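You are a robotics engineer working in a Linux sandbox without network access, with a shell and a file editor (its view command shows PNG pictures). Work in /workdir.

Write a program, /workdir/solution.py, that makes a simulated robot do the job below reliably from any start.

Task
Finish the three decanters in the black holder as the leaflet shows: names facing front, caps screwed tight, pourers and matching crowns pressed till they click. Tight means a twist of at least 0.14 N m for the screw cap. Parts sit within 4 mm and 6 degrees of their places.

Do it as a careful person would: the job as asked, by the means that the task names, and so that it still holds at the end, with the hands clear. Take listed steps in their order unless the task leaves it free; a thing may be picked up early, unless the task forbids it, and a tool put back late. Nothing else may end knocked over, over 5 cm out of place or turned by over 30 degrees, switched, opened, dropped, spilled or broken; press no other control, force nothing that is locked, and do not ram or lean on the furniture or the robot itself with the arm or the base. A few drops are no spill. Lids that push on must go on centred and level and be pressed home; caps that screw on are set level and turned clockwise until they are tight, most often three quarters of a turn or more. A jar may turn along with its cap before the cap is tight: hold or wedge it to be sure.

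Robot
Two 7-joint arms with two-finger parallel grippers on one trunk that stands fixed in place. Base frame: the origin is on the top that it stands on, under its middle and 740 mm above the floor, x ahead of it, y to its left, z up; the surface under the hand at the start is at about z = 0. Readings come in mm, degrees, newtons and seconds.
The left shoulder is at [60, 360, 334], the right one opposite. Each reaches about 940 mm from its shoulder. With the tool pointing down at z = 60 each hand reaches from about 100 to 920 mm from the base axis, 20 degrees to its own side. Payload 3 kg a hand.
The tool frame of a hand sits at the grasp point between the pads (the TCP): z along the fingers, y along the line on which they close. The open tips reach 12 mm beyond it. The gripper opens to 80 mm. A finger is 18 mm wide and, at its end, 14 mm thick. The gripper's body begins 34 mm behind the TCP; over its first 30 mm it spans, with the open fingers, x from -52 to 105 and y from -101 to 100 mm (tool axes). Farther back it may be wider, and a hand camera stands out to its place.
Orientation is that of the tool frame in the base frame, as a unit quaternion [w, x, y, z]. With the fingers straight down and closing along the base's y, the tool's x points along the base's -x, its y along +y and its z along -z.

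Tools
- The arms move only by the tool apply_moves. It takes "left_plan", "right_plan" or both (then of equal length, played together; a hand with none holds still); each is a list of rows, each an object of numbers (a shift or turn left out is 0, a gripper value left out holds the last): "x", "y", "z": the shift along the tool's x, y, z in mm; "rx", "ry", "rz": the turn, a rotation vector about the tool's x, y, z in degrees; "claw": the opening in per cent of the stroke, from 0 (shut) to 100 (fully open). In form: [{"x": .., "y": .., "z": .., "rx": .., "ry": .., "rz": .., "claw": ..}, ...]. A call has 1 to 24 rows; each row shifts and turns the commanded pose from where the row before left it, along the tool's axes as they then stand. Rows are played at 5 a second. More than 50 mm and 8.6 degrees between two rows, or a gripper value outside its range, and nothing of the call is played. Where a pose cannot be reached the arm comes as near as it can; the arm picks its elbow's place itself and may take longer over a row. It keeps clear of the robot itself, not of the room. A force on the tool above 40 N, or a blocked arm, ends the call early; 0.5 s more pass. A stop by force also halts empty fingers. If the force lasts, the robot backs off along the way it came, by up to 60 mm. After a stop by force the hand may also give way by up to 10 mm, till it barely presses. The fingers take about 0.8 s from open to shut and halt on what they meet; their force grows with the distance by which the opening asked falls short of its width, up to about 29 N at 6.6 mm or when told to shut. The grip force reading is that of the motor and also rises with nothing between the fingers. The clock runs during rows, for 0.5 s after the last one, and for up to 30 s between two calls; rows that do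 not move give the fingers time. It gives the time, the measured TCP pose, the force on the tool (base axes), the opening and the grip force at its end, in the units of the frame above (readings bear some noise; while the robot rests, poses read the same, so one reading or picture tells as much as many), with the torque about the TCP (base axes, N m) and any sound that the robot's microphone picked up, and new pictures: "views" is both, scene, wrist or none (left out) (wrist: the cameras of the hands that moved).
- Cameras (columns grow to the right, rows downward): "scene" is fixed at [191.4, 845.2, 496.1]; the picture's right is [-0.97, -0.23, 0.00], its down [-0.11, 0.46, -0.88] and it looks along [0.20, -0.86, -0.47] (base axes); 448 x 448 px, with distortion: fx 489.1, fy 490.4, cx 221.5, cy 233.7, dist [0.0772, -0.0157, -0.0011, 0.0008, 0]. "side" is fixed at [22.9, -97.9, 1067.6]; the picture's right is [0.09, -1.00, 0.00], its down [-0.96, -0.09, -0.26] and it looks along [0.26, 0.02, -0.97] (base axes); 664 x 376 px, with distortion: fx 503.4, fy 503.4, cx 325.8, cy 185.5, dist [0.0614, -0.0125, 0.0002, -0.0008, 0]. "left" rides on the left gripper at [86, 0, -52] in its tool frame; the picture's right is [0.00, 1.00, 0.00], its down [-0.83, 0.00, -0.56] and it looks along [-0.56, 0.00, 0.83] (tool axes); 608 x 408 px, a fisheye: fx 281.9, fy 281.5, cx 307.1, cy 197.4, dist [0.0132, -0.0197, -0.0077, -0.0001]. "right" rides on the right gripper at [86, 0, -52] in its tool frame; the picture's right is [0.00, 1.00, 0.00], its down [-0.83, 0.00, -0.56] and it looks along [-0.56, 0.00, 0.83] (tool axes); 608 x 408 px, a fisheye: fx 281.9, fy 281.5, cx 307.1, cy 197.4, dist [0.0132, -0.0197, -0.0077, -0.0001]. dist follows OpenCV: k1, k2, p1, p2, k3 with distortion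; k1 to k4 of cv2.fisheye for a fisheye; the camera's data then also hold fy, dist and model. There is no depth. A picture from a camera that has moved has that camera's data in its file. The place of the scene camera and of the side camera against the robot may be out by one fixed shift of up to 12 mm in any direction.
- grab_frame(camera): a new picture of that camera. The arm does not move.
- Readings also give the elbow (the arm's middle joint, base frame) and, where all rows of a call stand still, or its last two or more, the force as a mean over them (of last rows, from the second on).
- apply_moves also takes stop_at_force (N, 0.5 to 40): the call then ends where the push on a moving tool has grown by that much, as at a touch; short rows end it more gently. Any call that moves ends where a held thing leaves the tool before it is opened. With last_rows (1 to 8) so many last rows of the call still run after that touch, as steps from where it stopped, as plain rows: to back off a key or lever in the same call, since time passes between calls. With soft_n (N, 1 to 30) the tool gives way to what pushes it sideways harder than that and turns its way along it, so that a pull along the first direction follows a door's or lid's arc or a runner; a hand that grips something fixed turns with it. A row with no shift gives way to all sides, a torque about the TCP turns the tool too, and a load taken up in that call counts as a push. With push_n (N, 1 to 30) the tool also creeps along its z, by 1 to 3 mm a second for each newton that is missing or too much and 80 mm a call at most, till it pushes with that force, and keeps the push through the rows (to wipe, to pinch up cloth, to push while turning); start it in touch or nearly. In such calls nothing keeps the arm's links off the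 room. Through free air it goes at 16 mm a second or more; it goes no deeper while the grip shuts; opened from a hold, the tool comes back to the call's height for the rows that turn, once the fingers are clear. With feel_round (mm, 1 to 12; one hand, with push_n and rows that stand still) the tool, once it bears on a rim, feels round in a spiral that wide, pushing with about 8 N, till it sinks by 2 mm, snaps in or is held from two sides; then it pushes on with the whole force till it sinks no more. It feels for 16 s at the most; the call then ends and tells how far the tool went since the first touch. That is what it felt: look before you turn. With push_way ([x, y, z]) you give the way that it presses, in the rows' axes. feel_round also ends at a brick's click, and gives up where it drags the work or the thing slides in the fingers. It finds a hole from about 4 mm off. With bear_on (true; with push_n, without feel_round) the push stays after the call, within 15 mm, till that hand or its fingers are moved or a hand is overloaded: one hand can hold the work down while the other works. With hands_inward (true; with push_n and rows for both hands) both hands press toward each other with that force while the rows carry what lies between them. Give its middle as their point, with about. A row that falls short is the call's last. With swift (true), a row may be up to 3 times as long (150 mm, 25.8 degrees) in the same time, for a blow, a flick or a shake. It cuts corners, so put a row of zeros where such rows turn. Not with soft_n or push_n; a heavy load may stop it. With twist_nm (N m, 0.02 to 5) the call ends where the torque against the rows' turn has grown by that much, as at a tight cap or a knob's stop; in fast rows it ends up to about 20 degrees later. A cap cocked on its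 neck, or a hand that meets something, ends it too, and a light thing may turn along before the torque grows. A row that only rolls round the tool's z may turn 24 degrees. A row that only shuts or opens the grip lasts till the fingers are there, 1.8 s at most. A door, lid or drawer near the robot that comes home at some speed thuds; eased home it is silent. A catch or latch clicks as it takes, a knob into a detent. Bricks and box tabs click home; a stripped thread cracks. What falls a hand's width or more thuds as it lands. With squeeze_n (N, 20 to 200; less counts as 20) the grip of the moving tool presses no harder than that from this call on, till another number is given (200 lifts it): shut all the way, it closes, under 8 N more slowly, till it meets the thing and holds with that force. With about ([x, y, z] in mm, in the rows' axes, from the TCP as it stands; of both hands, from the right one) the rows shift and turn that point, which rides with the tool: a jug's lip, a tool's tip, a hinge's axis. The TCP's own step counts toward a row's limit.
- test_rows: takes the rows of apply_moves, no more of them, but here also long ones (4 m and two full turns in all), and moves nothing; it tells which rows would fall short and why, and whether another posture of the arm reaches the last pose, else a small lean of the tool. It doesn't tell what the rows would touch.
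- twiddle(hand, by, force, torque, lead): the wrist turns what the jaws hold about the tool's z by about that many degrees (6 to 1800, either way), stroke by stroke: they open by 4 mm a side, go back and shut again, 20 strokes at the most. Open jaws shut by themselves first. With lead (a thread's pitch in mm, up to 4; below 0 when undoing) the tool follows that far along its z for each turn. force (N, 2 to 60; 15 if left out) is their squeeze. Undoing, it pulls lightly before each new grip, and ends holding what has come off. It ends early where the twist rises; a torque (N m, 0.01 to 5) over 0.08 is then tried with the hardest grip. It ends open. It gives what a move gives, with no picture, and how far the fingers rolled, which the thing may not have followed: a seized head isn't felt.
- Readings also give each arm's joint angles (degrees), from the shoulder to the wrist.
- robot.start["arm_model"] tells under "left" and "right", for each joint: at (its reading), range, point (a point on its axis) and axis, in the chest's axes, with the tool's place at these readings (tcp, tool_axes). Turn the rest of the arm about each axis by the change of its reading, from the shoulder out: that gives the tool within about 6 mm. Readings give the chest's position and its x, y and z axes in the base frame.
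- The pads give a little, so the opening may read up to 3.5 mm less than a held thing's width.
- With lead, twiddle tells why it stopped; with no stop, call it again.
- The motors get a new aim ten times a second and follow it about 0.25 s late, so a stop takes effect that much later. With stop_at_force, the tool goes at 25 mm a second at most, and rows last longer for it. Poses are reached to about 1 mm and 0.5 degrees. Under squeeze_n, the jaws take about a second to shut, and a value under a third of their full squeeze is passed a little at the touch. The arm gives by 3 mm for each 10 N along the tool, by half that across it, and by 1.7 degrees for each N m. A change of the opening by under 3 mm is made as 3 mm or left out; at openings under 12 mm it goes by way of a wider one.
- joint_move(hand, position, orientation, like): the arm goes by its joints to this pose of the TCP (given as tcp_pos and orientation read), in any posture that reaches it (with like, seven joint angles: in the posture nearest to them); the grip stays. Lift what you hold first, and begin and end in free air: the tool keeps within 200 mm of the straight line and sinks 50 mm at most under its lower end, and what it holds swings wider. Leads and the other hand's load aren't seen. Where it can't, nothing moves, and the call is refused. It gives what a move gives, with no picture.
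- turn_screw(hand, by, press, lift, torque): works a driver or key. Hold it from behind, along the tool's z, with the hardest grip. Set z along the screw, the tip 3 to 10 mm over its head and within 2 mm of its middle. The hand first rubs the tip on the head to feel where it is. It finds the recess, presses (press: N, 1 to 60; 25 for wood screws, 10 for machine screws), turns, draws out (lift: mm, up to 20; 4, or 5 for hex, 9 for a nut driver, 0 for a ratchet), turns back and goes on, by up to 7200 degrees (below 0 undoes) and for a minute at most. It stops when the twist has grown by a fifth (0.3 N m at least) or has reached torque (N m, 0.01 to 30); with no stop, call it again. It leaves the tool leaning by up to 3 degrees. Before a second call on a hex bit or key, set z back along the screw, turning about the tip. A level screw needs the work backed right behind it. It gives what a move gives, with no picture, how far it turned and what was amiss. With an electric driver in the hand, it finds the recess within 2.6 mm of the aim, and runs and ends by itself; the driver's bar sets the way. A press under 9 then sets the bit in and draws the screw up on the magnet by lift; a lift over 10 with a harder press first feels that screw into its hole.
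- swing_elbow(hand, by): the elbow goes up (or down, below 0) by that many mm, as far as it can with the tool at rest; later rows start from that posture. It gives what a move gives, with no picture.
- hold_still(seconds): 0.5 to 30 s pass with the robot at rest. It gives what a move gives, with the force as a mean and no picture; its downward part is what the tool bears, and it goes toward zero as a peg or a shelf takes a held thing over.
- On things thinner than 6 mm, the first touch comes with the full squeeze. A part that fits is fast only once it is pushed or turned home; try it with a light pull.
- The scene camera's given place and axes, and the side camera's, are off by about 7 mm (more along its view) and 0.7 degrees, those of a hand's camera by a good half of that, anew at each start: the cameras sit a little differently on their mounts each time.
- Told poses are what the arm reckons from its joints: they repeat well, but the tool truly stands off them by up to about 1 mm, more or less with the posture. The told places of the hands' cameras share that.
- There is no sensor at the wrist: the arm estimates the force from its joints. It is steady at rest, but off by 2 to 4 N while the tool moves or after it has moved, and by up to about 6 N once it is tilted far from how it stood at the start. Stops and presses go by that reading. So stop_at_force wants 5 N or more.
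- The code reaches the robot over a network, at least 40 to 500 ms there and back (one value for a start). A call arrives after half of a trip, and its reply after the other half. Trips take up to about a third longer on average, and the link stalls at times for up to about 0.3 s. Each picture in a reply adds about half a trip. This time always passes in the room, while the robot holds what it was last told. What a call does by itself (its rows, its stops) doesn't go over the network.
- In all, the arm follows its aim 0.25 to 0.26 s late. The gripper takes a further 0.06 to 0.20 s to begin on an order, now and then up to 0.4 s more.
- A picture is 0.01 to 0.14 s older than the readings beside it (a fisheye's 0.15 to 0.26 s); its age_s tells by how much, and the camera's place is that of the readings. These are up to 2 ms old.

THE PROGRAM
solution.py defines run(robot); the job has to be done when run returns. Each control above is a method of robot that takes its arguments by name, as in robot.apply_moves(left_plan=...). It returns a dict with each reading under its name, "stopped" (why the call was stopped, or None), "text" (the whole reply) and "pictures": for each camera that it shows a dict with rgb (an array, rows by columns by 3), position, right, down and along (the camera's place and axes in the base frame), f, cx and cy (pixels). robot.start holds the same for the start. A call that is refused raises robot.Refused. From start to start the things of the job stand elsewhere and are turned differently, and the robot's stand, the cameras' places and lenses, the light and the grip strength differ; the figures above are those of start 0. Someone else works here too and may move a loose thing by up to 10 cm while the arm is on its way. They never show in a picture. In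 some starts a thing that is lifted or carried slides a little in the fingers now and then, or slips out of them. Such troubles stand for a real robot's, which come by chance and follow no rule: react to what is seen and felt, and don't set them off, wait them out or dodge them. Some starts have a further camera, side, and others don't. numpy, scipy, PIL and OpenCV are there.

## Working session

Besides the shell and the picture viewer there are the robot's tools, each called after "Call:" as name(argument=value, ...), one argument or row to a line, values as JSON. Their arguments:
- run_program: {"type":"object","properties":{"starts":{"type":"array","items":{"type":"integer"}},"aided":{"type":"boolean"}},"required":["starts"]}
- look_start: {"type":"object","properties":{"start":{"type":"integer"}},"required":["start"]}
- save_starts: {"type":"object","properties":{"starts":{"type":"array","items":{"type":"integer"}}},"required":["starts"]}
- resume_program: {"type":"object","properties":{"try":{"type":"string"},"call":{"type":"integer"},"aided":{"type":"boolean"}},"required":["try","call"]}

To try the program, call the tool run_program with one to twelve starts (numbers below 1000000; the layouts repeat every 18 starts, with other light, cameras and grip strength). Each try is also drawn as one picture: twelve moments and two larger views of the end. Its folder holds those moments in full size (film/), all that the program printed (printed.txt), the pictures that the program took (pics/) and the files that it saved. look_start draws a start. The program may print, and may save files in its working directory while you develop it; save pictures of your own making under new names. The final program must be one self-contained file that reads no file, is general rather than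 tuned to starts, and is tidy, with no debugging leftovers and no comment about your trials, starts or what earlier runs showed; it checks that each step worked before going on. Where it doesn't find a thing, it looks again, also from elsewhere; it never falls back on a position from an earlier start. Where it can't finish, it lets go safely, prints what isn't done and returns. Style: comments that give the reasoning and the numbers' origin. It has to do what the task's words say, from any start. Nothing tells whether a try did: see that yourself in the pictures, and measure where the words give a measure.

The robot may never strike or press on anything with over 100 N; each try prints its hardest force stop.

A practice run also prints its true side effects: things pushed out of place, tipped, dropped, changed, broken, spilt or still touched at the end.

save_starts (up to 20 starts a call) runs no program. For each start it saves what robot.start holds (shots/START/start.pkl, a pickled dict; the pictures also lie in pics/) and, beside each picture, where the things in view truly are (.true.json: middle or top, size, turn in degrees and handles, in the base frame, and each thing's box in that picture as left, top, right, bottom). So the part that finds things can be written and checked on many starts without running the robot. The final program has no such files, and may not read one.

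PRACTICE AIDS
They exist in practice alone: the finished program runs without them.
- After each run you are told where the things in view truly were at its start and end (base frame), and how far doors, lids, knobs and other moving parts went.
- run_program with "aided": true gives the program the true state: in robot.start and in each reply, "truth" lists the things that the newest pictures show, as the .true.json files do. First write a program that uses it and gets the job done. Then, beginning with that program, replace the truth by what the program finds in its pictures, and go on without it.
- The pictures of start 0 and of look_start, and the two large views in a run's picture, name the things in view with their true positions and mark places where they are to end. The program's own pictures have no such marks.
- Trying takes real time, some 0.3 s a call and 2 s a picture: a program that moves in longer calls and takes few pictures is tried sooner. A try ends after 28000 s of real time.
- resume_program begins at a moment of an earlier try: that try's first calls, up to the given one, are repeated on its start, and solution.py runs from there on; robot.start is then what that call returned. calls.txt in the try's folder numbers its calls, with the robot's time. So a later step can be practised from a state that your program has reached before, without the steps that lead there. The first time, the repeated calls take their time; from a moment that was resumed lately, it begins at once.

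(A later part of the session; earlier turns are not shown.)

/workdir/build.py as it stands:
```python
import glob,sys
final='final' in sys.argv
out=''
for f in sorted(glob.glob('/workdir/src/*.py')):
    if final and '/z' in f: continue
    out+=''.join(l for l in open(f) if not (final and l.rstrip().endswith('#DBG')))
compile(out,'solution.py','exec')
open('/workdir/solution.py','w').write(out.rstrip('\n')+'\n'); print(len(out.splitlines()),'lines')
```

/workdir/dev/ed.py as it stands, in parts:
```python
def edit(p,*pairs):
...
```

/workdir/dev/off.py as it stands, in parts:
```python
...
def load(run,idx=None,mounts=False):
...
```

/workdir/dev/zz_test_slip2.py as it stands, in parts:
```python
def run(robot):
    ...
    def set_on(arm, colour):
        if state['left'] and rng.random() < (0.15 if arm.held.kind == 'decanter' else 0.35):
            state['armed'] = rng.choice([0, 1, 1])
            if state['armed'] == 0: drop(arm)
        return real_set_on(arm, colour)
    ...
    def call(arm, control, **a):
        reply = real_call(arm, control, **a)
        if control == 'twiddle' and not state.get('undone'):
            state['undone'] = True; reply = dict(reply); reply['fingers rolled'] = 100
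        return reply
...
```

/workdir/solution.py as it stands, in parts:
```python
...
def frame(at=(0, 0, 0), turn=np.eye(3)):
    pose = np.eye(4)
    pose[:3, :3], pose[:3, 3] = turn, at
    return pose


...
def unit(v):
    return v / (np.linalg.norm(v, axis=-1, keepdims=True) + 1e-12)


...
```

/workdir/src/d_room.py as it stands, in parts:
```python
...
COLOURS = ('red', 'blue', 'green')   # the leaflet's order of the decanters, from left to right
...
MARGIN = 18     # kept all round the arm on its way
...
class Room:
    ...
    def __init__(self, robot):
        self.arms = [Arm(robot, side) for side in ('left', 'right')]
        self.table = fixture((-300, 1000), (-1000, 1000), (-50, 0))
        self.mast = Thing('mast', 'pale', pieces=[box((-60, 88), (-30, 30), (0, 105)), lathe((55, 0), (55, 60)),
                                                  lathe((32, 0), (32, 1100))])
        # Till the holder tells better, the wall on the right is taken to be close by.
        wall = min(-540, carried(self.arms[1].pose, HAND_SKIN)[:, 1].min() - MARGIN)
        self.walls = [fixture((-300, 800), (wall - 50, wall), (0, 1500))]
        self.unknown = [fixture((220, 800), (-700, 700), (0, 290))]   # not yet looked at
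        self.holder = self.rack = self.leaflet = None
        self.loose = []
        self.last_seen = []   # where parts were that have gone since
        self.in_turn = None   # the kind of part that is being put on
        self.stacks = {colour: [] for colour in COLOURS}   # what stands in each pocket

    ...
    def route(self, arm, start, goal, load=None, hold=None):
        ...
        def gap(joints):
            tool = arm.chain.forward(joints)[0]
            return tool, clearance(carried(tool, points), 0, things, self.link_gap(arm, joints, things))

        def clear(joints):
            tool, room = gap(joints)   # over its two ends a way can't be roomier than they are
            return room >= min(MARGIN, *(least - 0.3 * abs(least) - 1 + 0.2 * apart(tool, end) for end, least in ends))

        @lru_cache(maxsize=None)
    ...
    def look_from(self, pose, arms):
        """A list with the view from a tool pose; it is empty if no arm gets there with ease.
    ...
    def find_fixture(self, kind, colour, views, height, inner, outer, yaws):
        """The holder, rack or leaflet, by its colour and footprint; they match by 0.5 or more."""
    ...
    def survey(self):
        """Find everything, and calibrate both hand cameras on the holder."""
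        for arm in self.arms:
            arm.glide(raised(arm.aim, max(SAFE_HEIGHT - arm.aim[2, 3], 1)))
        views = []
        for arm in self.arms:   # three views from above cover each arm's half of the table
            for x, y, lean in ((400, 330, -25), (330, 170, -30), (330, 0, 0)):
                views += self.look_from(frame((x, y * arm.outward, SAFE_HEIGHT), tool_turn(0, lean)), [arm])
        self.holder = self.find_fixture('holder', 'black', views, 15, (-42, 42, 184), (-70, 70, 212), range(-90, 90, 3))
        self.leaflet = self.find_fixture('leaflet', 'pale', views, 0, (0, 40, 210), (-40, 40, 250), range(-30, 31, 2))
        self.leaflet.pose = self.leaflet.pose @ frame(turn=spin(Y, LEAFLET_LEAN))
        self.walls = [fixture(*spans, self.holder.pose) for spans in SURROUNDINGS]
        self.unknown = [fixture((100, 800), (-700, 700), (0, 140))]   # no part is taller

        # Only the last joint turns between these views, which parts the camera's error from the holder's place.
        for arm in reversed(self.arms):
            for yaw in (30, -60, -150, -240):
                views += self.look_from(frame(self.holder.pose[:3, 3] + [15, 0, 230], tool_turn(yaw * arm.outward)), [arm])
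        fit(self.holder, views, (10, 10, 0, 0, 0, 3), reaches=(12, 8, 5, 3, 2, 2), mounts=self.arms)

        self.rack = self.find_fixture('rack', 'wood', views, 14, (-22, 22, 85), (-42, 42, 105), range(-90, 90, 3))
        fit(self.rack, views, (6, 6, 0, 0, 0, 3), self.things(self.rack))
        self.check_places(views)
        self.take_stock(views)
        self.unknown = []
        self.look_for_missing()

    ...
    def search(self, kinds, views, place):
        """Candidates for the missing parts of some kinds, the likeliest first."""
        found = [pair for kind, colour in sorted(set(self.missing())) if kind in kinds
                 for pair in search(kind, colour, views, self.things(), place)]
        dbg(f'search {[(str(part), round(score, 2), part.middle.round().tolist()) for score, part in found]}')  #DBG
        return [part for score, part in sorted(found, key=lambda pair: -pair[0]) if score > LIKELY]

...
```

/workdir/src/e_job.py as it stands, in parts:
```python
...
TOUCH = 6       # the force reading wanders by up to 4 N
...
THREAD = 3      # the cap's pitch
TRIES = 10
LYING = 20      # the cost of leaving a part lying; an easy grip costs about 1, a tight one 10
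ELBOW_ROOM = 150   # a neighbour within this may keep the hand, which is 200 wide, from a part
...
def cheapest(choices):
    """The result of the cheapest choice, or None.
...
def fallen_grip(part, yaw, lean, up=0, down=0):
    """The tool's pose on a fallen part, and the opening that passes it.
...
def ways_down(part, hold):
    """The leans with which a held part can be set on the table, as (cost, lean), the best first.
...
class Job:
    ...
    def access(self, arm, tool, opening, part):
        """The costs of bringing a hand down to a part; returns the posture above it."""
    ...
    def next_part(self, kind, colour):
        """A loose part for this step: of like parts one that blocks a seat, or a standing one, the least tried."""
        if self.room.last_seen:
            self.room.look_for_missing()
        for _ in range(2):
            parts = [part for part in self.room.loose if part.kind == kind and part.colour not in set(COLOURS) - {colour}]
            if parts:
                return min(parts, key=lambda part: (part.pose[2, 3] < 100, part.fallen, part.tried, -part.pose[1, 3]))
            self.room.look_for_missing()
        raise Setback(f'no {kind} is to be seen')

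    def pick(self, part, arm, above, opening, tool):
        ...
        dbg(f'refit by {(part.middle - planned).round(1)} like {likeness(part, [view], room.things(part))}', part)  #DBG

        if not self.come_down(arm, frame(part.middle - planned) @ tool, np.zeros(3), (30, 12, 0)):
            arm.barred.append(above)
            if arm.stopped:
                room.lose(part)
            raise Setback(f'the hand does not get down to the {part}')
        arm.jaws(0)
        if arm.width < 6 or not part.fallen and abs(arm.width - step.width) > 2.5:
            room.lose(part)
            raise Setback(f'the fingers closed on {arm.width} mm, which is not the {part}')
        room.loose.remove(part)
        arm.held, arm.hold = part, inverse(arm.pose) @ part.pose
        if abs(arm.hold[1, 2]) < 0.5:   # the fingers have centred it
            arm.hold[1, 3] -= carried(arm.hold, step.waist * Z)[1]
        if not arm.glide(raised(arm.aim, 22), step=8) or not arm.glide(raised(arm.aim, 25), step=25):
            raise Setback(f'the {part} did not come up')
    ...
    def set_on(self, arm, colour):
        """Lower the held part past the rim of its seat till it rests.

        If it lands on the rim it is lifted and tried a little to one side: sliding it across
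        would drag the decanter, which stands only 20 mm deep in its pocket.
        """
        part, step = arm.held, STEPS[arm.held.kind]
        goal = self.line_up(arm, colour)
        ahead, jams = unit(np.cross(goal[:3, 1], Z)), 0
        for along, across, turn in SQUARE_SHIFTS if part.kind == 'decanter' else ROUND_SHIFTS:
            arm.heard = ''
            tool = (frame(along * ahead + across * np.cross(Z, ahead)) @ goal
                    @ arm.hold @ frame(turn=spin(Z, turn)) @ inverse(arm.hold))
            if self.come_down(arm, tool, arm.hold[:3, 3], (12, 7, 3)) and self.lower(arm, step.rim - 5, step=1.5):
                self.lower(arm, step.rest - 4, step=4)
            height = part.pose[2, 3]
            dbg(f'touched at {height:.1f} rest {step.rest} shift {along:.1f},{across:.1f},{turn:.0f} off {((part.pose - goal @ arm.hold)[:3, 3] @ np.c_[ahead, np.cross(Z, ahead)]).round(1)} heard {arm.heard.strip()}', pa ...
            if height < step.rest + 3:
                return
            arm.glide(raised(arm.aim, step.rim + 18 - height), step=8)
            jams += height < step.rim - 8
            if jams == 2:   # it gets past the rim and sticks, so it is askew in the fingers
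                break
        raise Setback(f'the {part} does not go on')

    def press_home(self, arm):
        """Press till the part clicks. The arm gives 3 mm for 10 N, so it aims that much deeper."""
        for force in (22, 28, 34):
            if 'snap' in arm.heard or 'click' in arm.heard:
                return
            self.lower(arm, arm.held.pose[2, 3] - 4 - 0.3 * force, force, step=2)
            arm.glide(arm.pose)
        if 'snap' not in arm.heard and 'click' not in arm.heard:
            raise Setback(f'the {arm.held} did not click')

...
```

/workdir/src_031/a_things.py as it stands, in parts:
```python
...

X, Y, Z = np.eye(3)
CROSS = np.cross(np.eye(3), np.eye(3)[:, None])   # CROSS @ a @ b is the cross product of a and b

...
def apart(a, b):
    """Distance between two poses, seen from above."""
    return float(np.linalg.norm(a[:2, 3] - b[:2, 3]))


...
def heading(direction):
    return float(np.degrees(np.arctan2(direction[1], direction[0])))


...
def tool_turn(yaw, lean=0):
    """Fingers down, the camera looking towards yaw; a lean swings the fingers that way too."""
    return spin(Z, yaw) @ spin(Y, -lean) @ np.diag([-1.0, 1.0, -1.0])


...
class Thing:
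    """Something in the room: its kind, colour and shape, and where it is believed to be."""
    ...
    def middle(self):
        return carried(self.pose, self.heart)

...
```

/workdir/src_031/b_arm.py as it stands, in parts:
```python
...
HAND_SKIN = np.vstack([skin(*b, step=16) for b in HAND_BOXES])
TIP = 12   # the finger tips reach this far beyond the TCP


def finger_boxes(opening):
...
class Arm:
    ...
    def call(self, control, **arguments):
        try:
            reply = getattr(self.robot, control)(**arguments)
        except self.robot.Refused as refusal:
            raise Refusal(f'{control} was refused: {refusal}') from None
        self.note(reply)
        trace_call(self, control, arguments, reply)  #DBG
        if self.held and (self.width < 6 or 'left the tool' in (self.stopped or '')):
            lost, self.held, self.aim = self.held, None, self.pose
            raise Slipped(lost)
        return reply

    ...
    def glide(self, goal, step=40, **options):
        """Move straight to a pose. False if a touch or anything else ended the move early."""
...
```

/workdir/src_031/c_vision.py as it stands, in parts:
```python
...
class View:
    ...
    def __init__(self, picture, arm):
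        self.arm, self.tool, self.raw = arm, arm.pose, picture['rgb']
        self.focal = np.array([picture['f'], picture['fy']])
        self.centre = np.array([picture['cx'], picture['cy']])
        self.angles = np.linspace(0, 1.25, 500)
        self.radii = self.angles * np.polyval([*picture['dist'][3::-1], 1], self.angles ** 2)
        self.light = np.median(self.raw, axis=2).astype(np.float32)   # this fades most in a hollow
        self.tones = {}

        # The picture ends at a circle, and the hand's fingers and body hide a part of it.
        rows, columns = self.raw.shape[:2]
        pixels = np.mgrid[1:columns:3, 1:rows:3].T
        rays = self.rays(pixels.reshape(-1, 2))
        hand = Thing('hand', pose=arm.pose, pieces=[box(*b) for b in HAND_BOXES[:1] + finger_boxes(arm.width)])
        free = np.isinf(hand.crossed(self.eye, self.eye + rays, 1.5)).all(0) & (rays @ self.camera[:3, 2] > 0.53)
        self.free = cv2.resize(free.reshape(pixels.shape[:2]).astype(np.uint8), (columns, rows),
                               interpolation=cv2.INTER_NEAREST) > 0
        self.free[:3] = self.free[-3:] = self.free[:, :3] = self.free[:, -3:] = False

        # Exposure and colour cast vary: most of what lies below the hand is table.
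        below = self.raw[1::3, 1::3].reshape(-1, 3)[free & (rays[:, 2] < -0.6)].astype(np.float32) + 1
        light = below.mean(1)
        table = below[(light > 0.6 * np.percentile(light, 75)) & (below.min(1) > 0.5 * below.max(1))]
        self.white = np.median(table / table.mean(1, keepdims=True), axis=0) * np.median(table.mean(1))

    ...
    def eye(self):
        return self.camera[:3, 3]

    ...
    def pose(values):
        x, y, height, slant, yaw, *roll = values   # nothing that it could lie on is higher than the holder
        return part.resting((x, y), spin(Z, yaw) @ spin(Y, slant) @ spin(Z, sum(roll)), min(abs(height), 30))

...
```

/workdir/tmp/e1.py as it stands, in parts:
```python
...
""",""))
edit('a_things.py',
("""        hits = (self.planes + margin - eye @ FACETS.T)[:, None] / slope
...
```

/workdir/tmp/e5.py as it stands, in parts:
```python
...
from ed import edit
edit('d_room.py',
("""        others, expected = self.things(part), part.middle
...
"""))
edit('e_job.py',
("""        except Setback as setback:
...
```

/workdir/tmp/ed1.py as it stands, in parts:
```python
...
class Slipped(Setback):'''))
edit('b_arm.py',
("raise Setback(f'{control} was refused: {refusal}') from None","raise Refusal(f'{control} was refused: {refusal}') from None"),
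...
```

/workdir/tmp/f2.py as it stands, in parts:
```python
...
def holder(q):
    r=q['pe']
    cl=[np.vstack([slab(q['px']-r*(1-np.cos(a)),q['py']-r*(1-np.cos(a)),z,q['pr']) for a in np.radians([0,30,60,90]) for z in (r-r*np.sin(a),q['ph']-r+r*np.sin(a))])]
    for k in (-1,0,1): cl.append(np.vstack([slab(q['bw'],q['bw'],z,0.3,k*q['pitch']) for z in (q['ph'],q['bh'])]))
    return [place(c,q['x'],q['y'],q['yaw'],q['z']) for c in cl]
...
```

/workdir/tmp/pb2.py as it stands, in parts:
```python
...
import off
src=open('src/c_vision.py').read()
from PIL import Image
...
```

```bash
cd /workdir; for s in 57 69 72; do echo == $s; n=$(grep -n "SETBACK" runs/031_start$s/log.txt | head -1 | cut -d: -f1); a=$(grep -n "^pick" runs/031_start$s/log.txt | awk -F: -v n=$n '$1<n{p=$1}END{print p}'); sed -n "${a},${n}p" runs/031_start$s/log.txt | grep -v "^came\|view\|   \. #.* apply [12]x{\(x\|y\|z\)" | cut -c1-215 | head -42; done
```

```text
== 57
pick cap left yaw -135 lean -10 tilt 0 opening 52 | at [341.4, -279.9, 17.6] true [341.0, -279.0, 18.0] yaw -84.0 tilt 0
   . #373 654 l joint   at [330.4, -180.1, 187.1] j [56, 21, 8, 113, -1, 48, -40] F [-0.3, 0.7, 1.9] T [-0.18, -0.04, -0.13] w 49.7  
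   . #374 655 l joint   at [342.3, -279.5, 94.4] j [73, 46, -6, 86, -6, 53, -63] F [-2.1, 1.9, 1.2] T [-0.4, -0.13, -0.12] w 49.7  
   . #375 656 l apply 1x{claw:65.0}  at [341.5, -280.1, 93.9] j [73, 46, -6, 86, -6, 53, -63] F [-0.8, 2.6, 1.1] T [-0.36, 0.1, -0.14] w 52.8  
refit by [0.2 0.3 0. ] like 1.0 | at [341.7, -279.5, 17.6] true [341.0, -279.0, 18.0] yaw -84.0 tilt 0
   . #381 664 l apply 1x{claw:0.0}  at [341.5, -279.7, 29.0] j [72, 53, -6, 84, -6, 48, -62] F [-1.3, 2.0, 4.5] T [-0.34, -0.01, 0.07] w 0.0  
SETBACK the fingers closed on 0.0 mm, which is not the cap
== 69
pick collar left yaw -95 lean -25 tilt 0 opening 62 | at [167.2, -99.1, 6.0] true [167.0, -99.0, 6.0] yaw 66.0 tilt 0
   . #197 341 r joint   at [511.0, -93.2, 501.5] j [24, -19, 6, 120, 1, 59, -28] F [0.9, -0.6, 0.4] T [0.11, 0.02, -0.06] w 62.0  
   . #198 342 r joint   at [439.4, -360.4, 785.3] j [0, -37, 0, 99, 0, 78, 0] F [0.4, -0.1, 0.5] T [0.14, 0.15, -0.15] w 62.0  
   . #199 345 l joint   at [492.6, 13.7, 440.3] j [40, -6, -1, 112, -2, 67, -6] F [0.0, 0.1, -1.4] T [-0.03, 0.06, 0.09] w 61.6  
   . #200 347 l joint   at [167.0, -98.3, 81.9] j [84, 24, -4, 124, -6, 56, -11] F [0.5, -2.1, 0.3] T [0.35, 0.16, -0.12] w 61.6  
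   . #201 349 l apply 1x{claw:77.5}  at [167.2, -98.3, 82.0] j [83, 24, -4, 124, -6, 56, -11] F [0.4, -2.1, 0.2] T [0.36, 0.17, -0.14] w 61.6  
refit by [0.  0.1 0. ] like 1.0 | at [167.2, -98.9, 6.0] true [167.0, -99.0, 6.0] yaw 66.0 tilt 0
   . #207 356 l apply 1x{claw:0.0}  at [167.6, -99.0, 16.5] j [82, 33, -4, 123, -6, 49, -11] F [-0.5, -1.7, 0.6] T [0.2, 0.08, -0.12] w 40.2  
   . #208 358 l apply 3x{x:3.1,z:-6.6}  at [167.5, -98.7, 38.6] j [82, 30, -3, 123, -7, 51, -11] F [-0.6, -1.6, -1.1] T [0.3, -0.04, -0.14] w 40.2  
   . #210 361 l joint   at [166.7, -99.5, 173.9] j [81, 13, -2, 124, -7, 67, -12] F [0.4, -0.5, 0.2] T [0.11, 0.13, -0.06] w 39.4  
   . #211 362 l joint   at [268.1, 34.7, 187.4] j [68, -1, -12, 141, 3, 64, 4] F [-0.6, 0.3, -0.4] T [-0.07, 0.04, 0.12] w 39.4  {'LIKE': [57.0, -1.0, -1.0, 140.0, 3.0, 64.0, 4.0]}
   . #212 364 l joint   at [294.4, 170.6, 184.6] j [31, -15, 2, 157, 14, 61, 19] F [-0.9, -1.2, -0.9] T [-0.05, 0.0, 0.05] w 39.4  
   . #215 368 l joint   at [294.2, 170.4, 185.0] j [56, -18, -8, 161, -25, 58, -29] F [-0.9, 0.0, 0.1] T [0.1, -0.11, -0.13] w 39.4  
   tight 64/67 [-2.1  0.3 -0.7]
hold n 96 change [-2.1  0.3 -0.7] [ 0.   0.1 -0. ] like 1.0 | at [294.6, 172.6, 173.7] true [294.0, 170.0, 169.0] yaw 69.0 tilt 0
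seat moved [ 1.48 -0.11] | at [295.7, 170.4, 76.0] yaw -0.9 true [295.0, 170.0, 76.0] yaw 89.0 tilt 0
   . #221 375 l apply 6x{x:-0.5,z:1.2} {'stop_at_force': 6} at [295.2, 168.4, 156.3] j [55, -13, -8, 161, -26, 52, -27] F [0.3, -0.2, 0.1] T [0.18, 0.01, -0.1] w 39.4  
   . #222 377 l apply 8x{x:-1.5,z:3.3} {'stop_at_force': 6} at [295.3, 169.3, 135.8] j [54, -9, -8, 162, -27, 48, -26] F [-0.9, -1.1, 1.4] T [0.21, 0.08, -0.16] w 39.4 stopped in row 8 (left hand): the force on the 
touched at 118.6 rest 114 shift 0.0,0.0,0 off [-1.  0.] heard  | at [295.8, 171.4, 124.6] true [295.0, 169.0, 120.0] yaw 69.0 tilt 0
   . #223 379 l apply 6x{x:3.1,z:-6.6}  at [295.1, 168.5, 179.7] j [55, -17, -7, 161, -25, 57, -29] F [-0.8, -1.5, -1.2] T [0.26, -0.09, -0.05] w 39.4  
   . #227 383 l apply 6x{x:-0.5,z:1.2} {'stop_at_force': 6} at [295.8, 169.7, 156.4] j [54, -13, -8, 162, -26, 52, -29] F [-0.8, -2.4, 0.6] T [0.4, -0.12, -0.06] w 39.4  
   . #228 385 l apply 8x{x:-1.5,z:3.3} {'stop_at_force': 6} at [296.0, 169.8, 135.6] j [54, -9, -8, 162, -27, 48, -27] F [0.2, -0.3, 0.8] T [0.19, 0.11, -0.05] w 39.4 stopped in row 8 (left hand): the force on the t
touched at 118.3 rest 114 shift -1.1,0.0,0 off [-1.4  0.6] heard  | at [296.4, 171.8, 124.3] true [296.0, 169.0, 120.0] yaw 69.0 tilt 0
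   . #229 387 l apply 6x{x:3.0,z:-6.6}  at [295.3, 169.8, 179.2] j [54, -17, -7, 161, -24, 56, -30] F [1.1, -1.2, -0.6] T [0.24, 0.18, 0.01] w 39.4  
SETBACK the collar does not go on
== 72
pick blue crown right yaw -15 lean -10 tilt 0 opening 60 | at [429.9, -475.2, 23.5] true [430.0, -475.0, 24.0] yaw -102.0 tilt 0
   . #451 889 l joint   at [522.2, 66.0, 531.2] j [33, -14, -1, 111, 0, 63, -25] F [0.9, -0.7, 0.5] T [0.12, 0.1, 0.02] w 60.5  
   . #452 891 l joint   at [439.9, 360.7, 783.9] j [0, -37, 0, 100, 0, 77, 0] F [1.3, -1.6, -0.7] T [0.27, -0.1, 0.08] w 60.5  
   . #453 893 r joint   at [574.6, -439.5, 430.4] j [-8, -16, -1, 126, -1, 55, -1] F [0.6, -1.9, 0.5] T [0.2, -0.09, 0.2] w 49.6  
   . #454 894 r joint   at [429.4, -475.2, 100.2] j [-12, 5, -6, 152, 0, 33, -2] F [1.5, 0.4, 0.0] T [-0.08, -0.05, -0.03] w 49.6  {'LIKE': [-16.0, 5.0, -1.0, 152.0, -1.0, 33.0, -2.0]}
   . #455 895 r apply 1x{claw:75.0}  at [429.7, -475.3, 100.4] j [-12, 5, -6, 152, 0, 33, -2] F [2.1, 0.4, -0.2] T [-0.09, 0.02, -0.02] w 59.8  
refit by [-1.6  0.5  0. ] like 0.8947368421052633 | at [428.4, -474.7, 23.5] true [430.0, -475.0, 24.0] yaw -102.0 tilt 0
   . #461 902 r apply 1x{claw:0.0}  at [428.6, -474.7, 35.3] j [-17, 17, -1, 150, -1, 22, -1] F [0.0, 0.4, 1.1] T [-0.17, -0.08, 0.11] w 41.5  
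   . #462 903 r apply 3x{x:1.3,z:-7.2}  at [428.3, -474.3, 57.4] j [-16, 13, -1, 151, -1, 26, -1] F [0.1, 0.2, -1.4] T [-0.09, -0.29, -0.1] w 41.5  
   . #464 906 r joint   at [442.6, -237.4, 167.9] j [18, -4, 0, 149, 3, 44, 16] F [0.9, 0.1, -0.3] T [-0.02, -0.08, 0.01] w 41.5  
   . #465 908 r joint   at [294.4, -40.3, 257.5] j [54, -16, -2, 146, 6, 58, 33] F [1.7, -0.2, -1.1] T [-0.06, -0.03, 0.02] w 41.5  
   . #466 909 r joint   at [295.3, -40.4, 222.3] j [53, -12, -2, 148, 7, 52, 32] F [0.1, -1.4, -0.4] T [-0.04, -0.1, 0.1] w 41.5  
   . #469 913 r joint   at [294.2, -40.3, 222.0] j [55, -13, 2, 150, -10, 50, -42] F [-1.0, -0.4, -0.1] T [0.07, -0.25, 0.03] w 41.5  
   tight 89/99 [0.2 0.3 0.1]
hold n 134 change [0.2 0.3 0.1] [-0. -0.  0.] like 0.9278846153846154 | at [294.0, -40.5, 210.2] true [294.0, -39.0, 211.0] yaw 18.0 tilt 0
seat moved [0.4  1.15] | at [295.1, -39.6, 76.0] yaw 2.4 true [295.0, -40.0, 76.0] yaw 91.0 tilt 0
   . #475 920 r apply 6x{x:-0.2,z:1.3} {'stop_at_force': 6} at [295.1, -39.9, 195.6] j [54, -10, 2, 151, -11, 46, -41] F [-1.2, -0.8, 0.4] T [0.09, -0.28, 0.07] w 41.5 stopped in row 6 (right hand): the force on the
touched at 160.4 rest 127 shift 0.0,0.0,0 off [-0.3  0.2] heard  | at [294.8, -40.0, 183.9] true [295.0, -38.0, 184.0] yaw 18.0 tilt 0
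   . #476 921 r apply 3x{x:1.2,z:-6.8}  at [295.2, -39.3, 216.4] j [54, -12, 2, 150, -10, 49, -42] F [0.0, -0.5, -0.5] T [0.12, -0.22, -0.04] w 41.5  
   . #480 926 r apply 6x{x:-0.2,z:1.3} {'stop_at_force': 6} at [296.3, -41.1, 194.6] j [54, -9, 2, 151, -10, 46, -42] F [-0.9, -0.4, -0.8] T [-0.05, -0.2, 0.15] w 41.5 stopped in row 6 (right hand): the force on the
touched at 159.4 rest 127 shift -1.1,0.0,0 off [-1.8 -0.3] heard  | at [296.0, -41.2, 182.9] true [296.0, -39.0, 183.0] yaw 18.0 tilt 0
   . #481 927 r apply 3x{x:1.3,z:-7.1}  at [296.5, -40.6, 216.6] j [54, -12, 2, 150, -9, 50, -43] F [-0.4, -1.1, -0.4] T [-0.02, -0.35, -0.02] w 41.5  
   . #485 931 r apply 6x{x:-0.2,z:1.3} {'stop_at_force': 6} at [295.2, -38.5, 196.8] j [54, -10, 3, 151, -10, 46, -41] F [-1.3, -1.1, 0.6] T [-0.04, -0.16, 0.11] w 41.5 stopped in row 6 (right hand): the force on th
touched at 161.6 rest 127 shift 1.1,0.0,0 off [ 1.  -0.2] heard  | at [294.9, -38.6, 185.1] true [295.0, -37.0, 185.0] yaw 18.0 tilt 0
   . #486 932 r apply 3x{x:1.1,z:-6.4}  at [294.7, -37.7, 216.4] j [54, -12, 3, 150, -10, 49, -42] F [-0.8, -0.3, -1.1] T [-0.04, -0.26, 0.03] w 41.5  
   . #490 936 r apply 6x{x:-0.2,z:1.3} {'stop_at_force': 6} at [294.7, -40.0, 195.1] j [53, -9, 3, 151, -11, 46, -41] F [1.0, -1.3, 4.0] T [-0.05, -0.2, 0.1] w 41.5  
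   . #491 938 r apply 9x{x:-0.7,z:3.8} {'stop_at_force': 6} at [294.8, -40.0, 192.3] j [53, -9, 3, 151, -10, 45, -41] F [-0.1, 0.7, -1.1] T [0.03, -0.22, 0.02] w 41.5 stopped in row 2 (right hand): the force on the 
touched at 157.1 rest 127 shift 0.0,1.1,0 off [-0.3  0.5] heard  | at [294.5, -40.1, 180.6] true [295.0, -39.0, 181.0] yaw 18.0 tilt 1
   . #492 939 r apply 3x{x:1.4,z:-7.9}  at [294.1, -40.1, 217.0] j [53, -12, 3, 150, -10, 49, -42] F [0.0, -0.6, -1.8] T [0.05, -0.14, 0.01] w 41.5  
   . #496 943 r apply 5x{x:-0.3,z:1.5} {'stop_at_force': 6} at [296.3, -38.6, 195.8] j [53, -9, 3, 150, -10, 46, -42] F [-1.0, -1.2, 4.4] T [-0.33, -0.15, 0.15] w 41.5  
   . #497 944 r apply 9x{x:-0.7,z:3.8} {'stop_at_force': 6} at [295.9, -38.8, 194.6] j [53, -9, 3, 150, -10, 46, -42] F [0.2, -0.1, -0.4] T [-0.02, -0.22, 0.17] w 41.5 stopped in row 2 (right hand): the force on the
touched at 159.4 rest 127 shift 0.0,-1.1,0 off [ 0.6 -0.5] heard  | at [295.6, -38.9, 182.9] true [296.0, -38.0, 184.0] yaw 18.0 tilt 3
   . #498 945 r apply 3x{x:1.3,z:-7.1}  at [296.6, -38.8, 217.5] j [53, -12, 3, 149, -9, 50, -43] F [1.3, -0.7, -1.9] T [-0.04, -0.16, 0.11] w 41.5  
   . #502 949 r apply 5x{x:-0.2,z:1.3} {'stop_at_force': 6} at [294.7, -37.6, 194.9] j [53, -9, 4, 151, -10, 46, -41] F [0.5, -1.3, 1.1] T [0.01, -0.12, 0.07] w 41.5 stopped in row 5 (right hand): the force on the t
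touched at 159.7 rest 127 shift 2.2,0.0,0 off [2. 0.] heard  | at [294.5, -37.7, 183.2] true [295.0, -37.0, 184.0] yaw 18.0 tilt 3
   . #503 950 r apply 3x{x:1.3,z:-7.0}  at [295.1, -37.6, 216.6] j [53, -12, 4, 150, -9, 49, -42] F [0.9, -0.6, -1.1] T [-0.03, -0.08, 0.06] w 41.5  
   . #507 955 r apply 6x{x:-0.2,z:1.3} {'stop_at_force': 6} at [293.6, -38.2, 194.5] j [52, -9, 4, 151, -10, 46, -41] F [-0.5, -0.4, 2.1] T [-0.17, -0.28, 0.27] w 41.5  
   . #508 956 r apply 9x{x:-0.7,z:3.8} {'stop_at_force': 6} at [293.8, -38.0, 193.2] j [52, -9, 4, 151, -10, 45, -41] F [0.7, -0.6, -1.3] T [0.03, -0.09, 0.08] w 41.5 stopped in row 3 (right hand): the force on the 
touched at 158.0 rest 127 shift 1.6,1.6,0 off [1.8 0.9] heard  | at [293.6, -38.1, 181.5] true [294.0, -37.0, 182.0] yaw 18.0 tilt 5
   . #509 957 r apply 3x{x:1.4,y:-0.1,z:-7.6}  at [293.8, -38.1, 216.2] j [52, -12, 4, 150, -9, 49, -42] F [-0.4, -0.4, -0.8] T [-0.06, -0.26, 0.06] w 41.5  
   . #513 961 r apply 6x{x:-0.2,z:1.3} {'stop_at_force': 6} at [294.0, -39.2, 193.8] j [52, -9, 4, 151, -10, 45, -42] F [0.4, -0.4, -0.1] T [0.13, -0.09, 0.05] w 41.5  
   . #514 963 r apply 9x{x:-0.7,z:3.8} {'stop_at_force': 6} at [294.1, -39.5, 173.9] j [52, -6, 4, 152, -10, 42, -41] F [-0.2, -0.3, -1.5] T [0.01, -0.15, 0.0] w 41.5 stopped in row 7 (right hand): the force on the 
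```

```bash
cd /workdir && cat > tmp/bias.py <<'E'
import glob,re,pickle,numpy as np
from collections import defaultdict
R=defaultdict(list)
for d in sorted(glob.glob('runs/02[5-9]_start*')+glob.glob('runs/03*_start*')):
    n=0;h=None
    for l in open(d+'/log.txt'):
        if m:=re.match(r'   \. view (\d+)',l): n=int(m[1])
        if l.startswith('pick'): kind=[k for k in ('decanter','collar','pourer','cap','crown') if k in l[:22]][0]; side='left' if ' left ' in l else 'right'; lean=float(re.search(r'lean (\S+)',l)[1]); rf=None
        m=re.match(r'(hold|seat|refit).*at (\[.*?\]).* true (\[.*\])',l)
        if m:
            e=np.array(eval(m[3]))-np.array(eval(m[2]))
            P=pickle.load(open(f'{d}/v{n:03d}.pkl','rb'))['pose']; a=np.cross(P[:3,1],[0,0,1]); a/=np.linalg.norm(a); c=np.cross([0,0,1],a)
            e=np.array([e@a,e@c,e[2]])
            if m[1]=='refit': rf=e
            elif m[1]=='hold': h=e; ch=[float(x) for x in re.search(r'change \[(.*?)\]',l)[1].split()]
            elif np.abs(h).max()<4: R[kind].append(np.r_[h,e[:2],(h-e)[:2],rf,ch[0],lean,side=='left'])
np.set_printoptions(precision=2,suppress=True,linewidth=200)
print('hold along,across,z | seat along,across | rel along,across | refit a,c,z | change x, lean, left')
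for k,v in R.items():
    v=np.array(v); v=v[np.abs(v[:,7:10]).max(1)<4]; print(k,len(v),'\n  mean',v.mean(0),'\n  sd  ',v.std(0))
    for s in (0,1): print('   side',s,v[v[:,-1]==s].mean(0))
    print('   rel along vs lean',np.polyfit(v[:,-2],v[:,5],1))
E
python3 tmp/bias.py
```

```text
hold along,across,z | seat along,across | rel along,across | refit a,c,z | change x, lean, left
collar 113 
  mean [ 0.5  -0.22  0.09  0.19 -0.19  0.31 -0.03  0.42 -0.15  0.    0.   -3.36  0.42] 
  sd   [0.65 0.49 0.39 0.53 0.54 0.72 0.55 0.71 0.55 0.   0.53 8.24 0.49]
   side 0 [ 0.59 -0.2   0.11  0.21 -0.13  0.38 -0.07  0.42 -0.14  0.   -0.05 -2.95  0.  ]
   side 1 [ 0.38 -0.23  0.08  0.16 -0.27  0.22  0.04  0.43 -0.17  0.    0.08 -3.94  1.  ]
   rel along vs lean [0.   0.32]
pourer 102 
  mean [ -0.47  -0.26   0.18   0.13  -0.09  -0.61  -0.17   0.05  -0.15  -0.1    0.51 -12.11   0.98] 
  sd   [ 0.89  0.51  0.56  0.54  0.58  0.86  0.54  0.58  0.42  0.    0.56 11.91  0.14]
   side 0 [-0.49 -0.76  0.25 -0.28  0.03 -0.21 -0.79  0.03  0.25 -0.1   0.4  -7.5   0.  ]
   side 1 [ -0.47  -0.25   0.18   0.14  -0.09  -0.62  -0.16   0.05  -0.16  -0.1    0.52 -12.2    1.  ]
   rel along vs lean [-0.02 -0.89]
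cap 96 
  mean [ 0.02 -0.23  0.02  0.09 -0.18 -0.07 -0.05  0.2  -0.17  0.4   0.21 -7.6   0.77] 
  sd   [ 0.79  0.5   0.46  0.54  0.64  0.86  0.53  0.57  0.5   0.    0.4  10.1   0.42]
   side 0 [  0.3   -0.19   0.04   0.13   0.04   0.17  -0.23   0.3   -0.     0.4    0.15 -16.14   0.  ]
   side 1 [-0.06 -0.24  0.01  0.08 -0.25 -0.14  0.01  0.17 -0.21  0.4   0.22 -5.07  1.  ]
   rel along vs lean [-0.02 -0.21]
crown 92 
  mean [ 0.62 -0.16 -0.09  0.02  0.05  0.6  -0.2   0.81 -0.14  0.5   0.18 -3.53  0.37] 
  sd   [0.64 0.52 0.46 0.49 0.49 0.71 0.47 0.61 0.51 0.   0.33 5.03 0.48]
   side 0 [ 0.74 -0.1  -0.19  0.07  0.13  0.68 -0.23  0.8  -0.15  0.5   0.12 -4.66  0.  ]
   side 1 [ 0.4  -0.26  0.09 -0.06 -0.1   0.46 -0.16  0.82 -0.14  0.5   0.27 -1.62  1.  ]
   rel along vs lean [-0.03  0.5 ]
```

```bash
cd /workdir && cat > tmp/e6.py <<'E'
import sys; sys.path.insert(0,'dev')
from ed import edit
edit('e_job.py',
("""        ahead, jams = unit(np.cross(goal[:3, 1], Z)), 0
""","""        ahead, jams = unit(np.cross(goal[:3, 1], Z)), 0
        if part.kind == 'crown':   # its outline puts it 0.6 mm nearer to the camera than it is
            goal = frame(-0.6 * ahead) @ goal
"""))
E
python3 tmp/e6.py; python3 build.py final; awk 'length>118{print FILENAME": "FNR": "length": "$0}' solution.py; python3 -m pyflakes solution.py 2>&1 | head; python3 - <<'E'
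import ast,re,collections
s=open('/workdir/solution.py').read(); t=ast.parse(s)
names=collections.Counter(re.findall(r'[A-Za-z_]\w*',re.sub(r'#.*','',s)))
for n in ast.walk(t):
    if isinstance(n,(ast.FunctionDef,ast.ClassDef)) and names[n.name]<2: print('unused',n.name)
    if isinstance(n,ast.Name) and isinstance(n.ctx,ast.Store) and names[n.id]<2: print('unused var',n.id,n.lineno)
    if isinstance(n,ast.Attribute) and isinstance(n.ctx,ast.Store) and names[n.attr]<2: print('unused attr',n.attr,n.lineno)
    if isinstance(n,(ast.Import,ast.ImportFrom)):
        for a in n.names:
            if names[(a.asname or a.name).split('.')[0]]<2: print('unused import',a.name)
for f in ast.walk(t):
    if isinstance(f,ast.FunctionDef):
        st={n.id for n in ast.walk(f) if isinstance(n,ast.Name) and isinstance(n.ctx,ast.Store)}|{a.arg for a in f.args.args}
        ld={n.id for n in ast.walk(f) if isinstance(n,ast.Name) and isinstance(n.ctx,ast.Load)}
        if st-ld-{'_','self'}: print(f.name,'never read',st-ld-{'_','self'})
print([l for l in s.splitlines() if re.search(r'dbg|trace_|truth|open\(|pickle',l)])
E
```

```text
1690 lines
solution.py: 982: 119:             return room >= min(MARGIN, *(least - 0.3 * abs(least) - 1 + 0.2 * apart(tool, end) for end, least in ends))
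solution.py: 1083: 120:         self.holder = self.find_fixture('holder', 'black', views, 15, (-42, 42, 184), (-70, 70, 212), range(-90, 90, 3))
solution.py: 1092: 123:                 views += self.look_from(frame(self.holder.pose[:3, 3] + [15, 0, 230], tool_turn(yaw * arm.outward)), [arm])
solution.py: 1391: 131:                 for cost in itertools.accumulate(self.access(arm, *fallen_grip(placed, heading(placed.pose[:3, 2]), -44), placed)):
solution.py: 1399: 123:         spots = [spot for spot in itertools.product(range(200, 540, 45), room.holder.pose[1, 3] + np.arange(-450, 451, 45))
solution.py: 1401: 122:         return cheapest(itertools.starmap(stages, itertools.product(ways_down(part, hold)[:3], spots, range(0, 360, 30))))
solution.py: 1414: 119:             if not arm.glide(frame(height * Z - (0 if lag is None else lag)) @ goal, step=20, stop_at_force=TOUCH + 3):
solution.py: 1425: 122:             parts = [part for part in self.room.loose if part.kind == kind and part.colour not in set(COLOURS) - {colour}]
python3.13: No module named pyflakes
unused __str__
unused var X 24
[]
```

```bash
cd /workdir && cat > tmp/e7.py <<'E'
import sys; sys.path.insert(0,'dev')
from ed import edit
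edit('a_things.py',
("X, Y, Z = np.eye(3)\n","Y, Z = np.eye(3)[1:]\n"))
edit('b_arm.py',
("""        if self.held and (self.width < 6 or 'left the tool' in (self.stopped or '')):
""","""        if self.held and (self.width < EMPTY or 'left the tool' in (self.stopped or '')):
"""),
("""TIP = 12   # the finger tips reach this far beyond the TCP
""","""TIP = 12    # the finger tips reach this far beyond the TCP
EMPTY = 6   # fingers that close further hold nothing: the thinnest grip, a collar's ends, is 12
"""))
edit('c_vision.py',
("""        self.angles = np.linspace(0, 1.25, 500)
""","""        self.angles = np.linspace(0, 1.25, 500)   # off the lens's axis, in radians
"""),
("""        # The picture ends at a circle, and the hand's fingers and body hide a part of it.
""","""        # The picture ends at a circle 58 degrees off the axis, and the hand hides a part of it.
"""))
edit('d_room.py',
("""        self.mast = Thing(""","""        # The camera post that stands between the arms' feet.
        self.mast = Thing("""),
("""            tool, room = gap(joints)   # over its two ends a way can't be roomier than they are
            return room >= min(MARGIN, *(least - 0.3 * abs(least) - 1 + 0.2 * apart(tool, end) for end, least in ends))
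""","""            # Over its two ends a way can't be roomier than they are; the margin grows from there.
            tool, room = gap(joints)
            needed = [least - 0.3 * abs(least) - 1 + 0.2 * apart(tool, end) for end, least in ends]
            return room >= min(MARGIN, *needed)
"""),
("""        self.holder = self.find_fixture('holder', 'black', views, 15, (-42, 42, 184), (-70, 70, 212), range(-90, 90, 3))
        self.leaflet = self.find_fixture('leaflet', 'pale', views, 0, (0, 40, 210), (-40, 40, 250), range(-30, 31, 2))
""","""        # Each fixture is sought as its footprint with bare table round it; of the leaflet, its lower edge.
        any_way, facing = range(-90, 90, 3), range(-30, 31, 2)
        self.holder = self.find_fixture('holder', 'black', views, 15, (-42, 42, 184), (-70, 70, 212), any_way)
        self.leaflet = self.find_fixture('leaflet', 'pale', views, 0, (0, 40, 210), (-40, 40, 250), facing)
"""),
("""        for arm in reversed(self.arms):
            for yaw in (30, -60, -150, -240):
                views += self.look_from(frame(self.holder.pose[:3, 3] + [15, 0, 230], tool_turn(yaw * arm.outward)), [arm])
""","""        over = self.holder.pose[:3, 3] + [15, 0, 230]
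        for arm, yaw in itertools.product(reversed(self.arms), (30, -60, -150, -240)):
            views += self.look_from(frame(over, tool_turn(yaw * arm.outward)), [arm])
"""),
("(-42, 42, 105), range(-90, 90, 3))","(-42, 42, 105), any_way)"))
edit('e_job.py',
("TRIES = 10\n","TRIES = 10      # at one step, before the job is given up\n"),
("""                for cost in itertools.accumulate(self.access(arm, *fallen_grip(placed, heading(placed.pose[:3, 2]), -44), placed)):
""","""                next_grip = fallen_grip(placed, heading(placed.pose[:3, 2]), -44)   # half of the quarter turn
                for cost in itertools.accumulate(self.access(arm, *next_grip, placed)):
"""),
("""        spots = [spot for spot in itertools.product(range(200, 540, 45), room.holder.pose[1, 3] + np.arange(-450, 451, 45))
                 if wanted in (None, part) or np.linalg.norm(wanted.middle[:2] - spot) > ELBOW_ROOM + part.size]
        return cheapest(itertools.starmap(stages, itertools.product(ways_down(part, hold)[:3], spots, range(0, 360, 30))))
""","""        spots = itertools.product(range(200, 540, 45), room.holder.pose[1, 3] + np.arange(-450, 451, 45))
        if wanted not in (None, part):
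            spots = [spot for spot in spots if np.linalg.norm(wanted.middle[:2] - spot) > ELBOW_ROOM + part.size]
        choices = itertools.product(ways_down(part, hold)[:3], spots, range(0, 360, 30))
        return cheapest(itertools.starmap(stages, choices))
"""),
("""            if not arm.glide(frame(height * Z - (0 if lag is None else lag)) @ goal, step=20, stop_at_force=TOUCH + 3):
""","""            stop = frame(height * Z - (0 if lag is None else lag)) @ goal
            if not arm.glide(stop, step=20, stop_at_force=TOUCH + 3):
"""),
("""        for _ in range(2):
            parts = [part for part in self.room.loose if part.kind == kind and part.colour not in set(COLOURS) - {colour}]
""","""        wrong = set(COLOURS) - {colour}
        for _ in range(2):
            parts = [part for part in self.room.loose if part.kind == kind and part.colour not in wrong]
"""),
("if arm.width < 6 or not part.fallen","if arm.width < EMPTY or not part.fallen"),
('''        """Press till the part clicks. The arm gives 3 mm for 10 N, so it aims that much deeper."""
''','''        """Press till the part clicks, harder each time; push fits take up to 30 N.

        The arm gives 3 mm for 10 N, so it aims that much deeper.
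        """
'''))
E
python3 tmp/e7.py; python3 build.py final; awk 'length>118{print FILENAME": "FNR": "length": "$0}' solution.py; grep -n "\bX\b" solution.py; python3 tmp/stuck.py | grep ^029
```

```text
1704 lines
029_start44 112 [ 327. -331.   12.] 68 ('left', -112.43938081642091) 6.9
029_start3 78 [323.   4.  19.] 95 None 8.5
029_start11 70 [363. -95.  12.] 87 ('left', 176.54602253276232) 6.9
029_start28 87 [464.   9.  21.] 89 ('left', -2.843754721515943) 4.6
```

```bash
cd /workdir && cp -r src src_032 && sed -e "s/rng.choice(\[0, 1, 1\])/rng.choice([0, 1, 1, 1])/" -e "s/if control == 'twiddle' and not/if False and not/" -e "s/left=6/left=5/" dev/zz_test_slip2.py > src/zz_test.py && python3 build.py
```

```text
1803 lines
```

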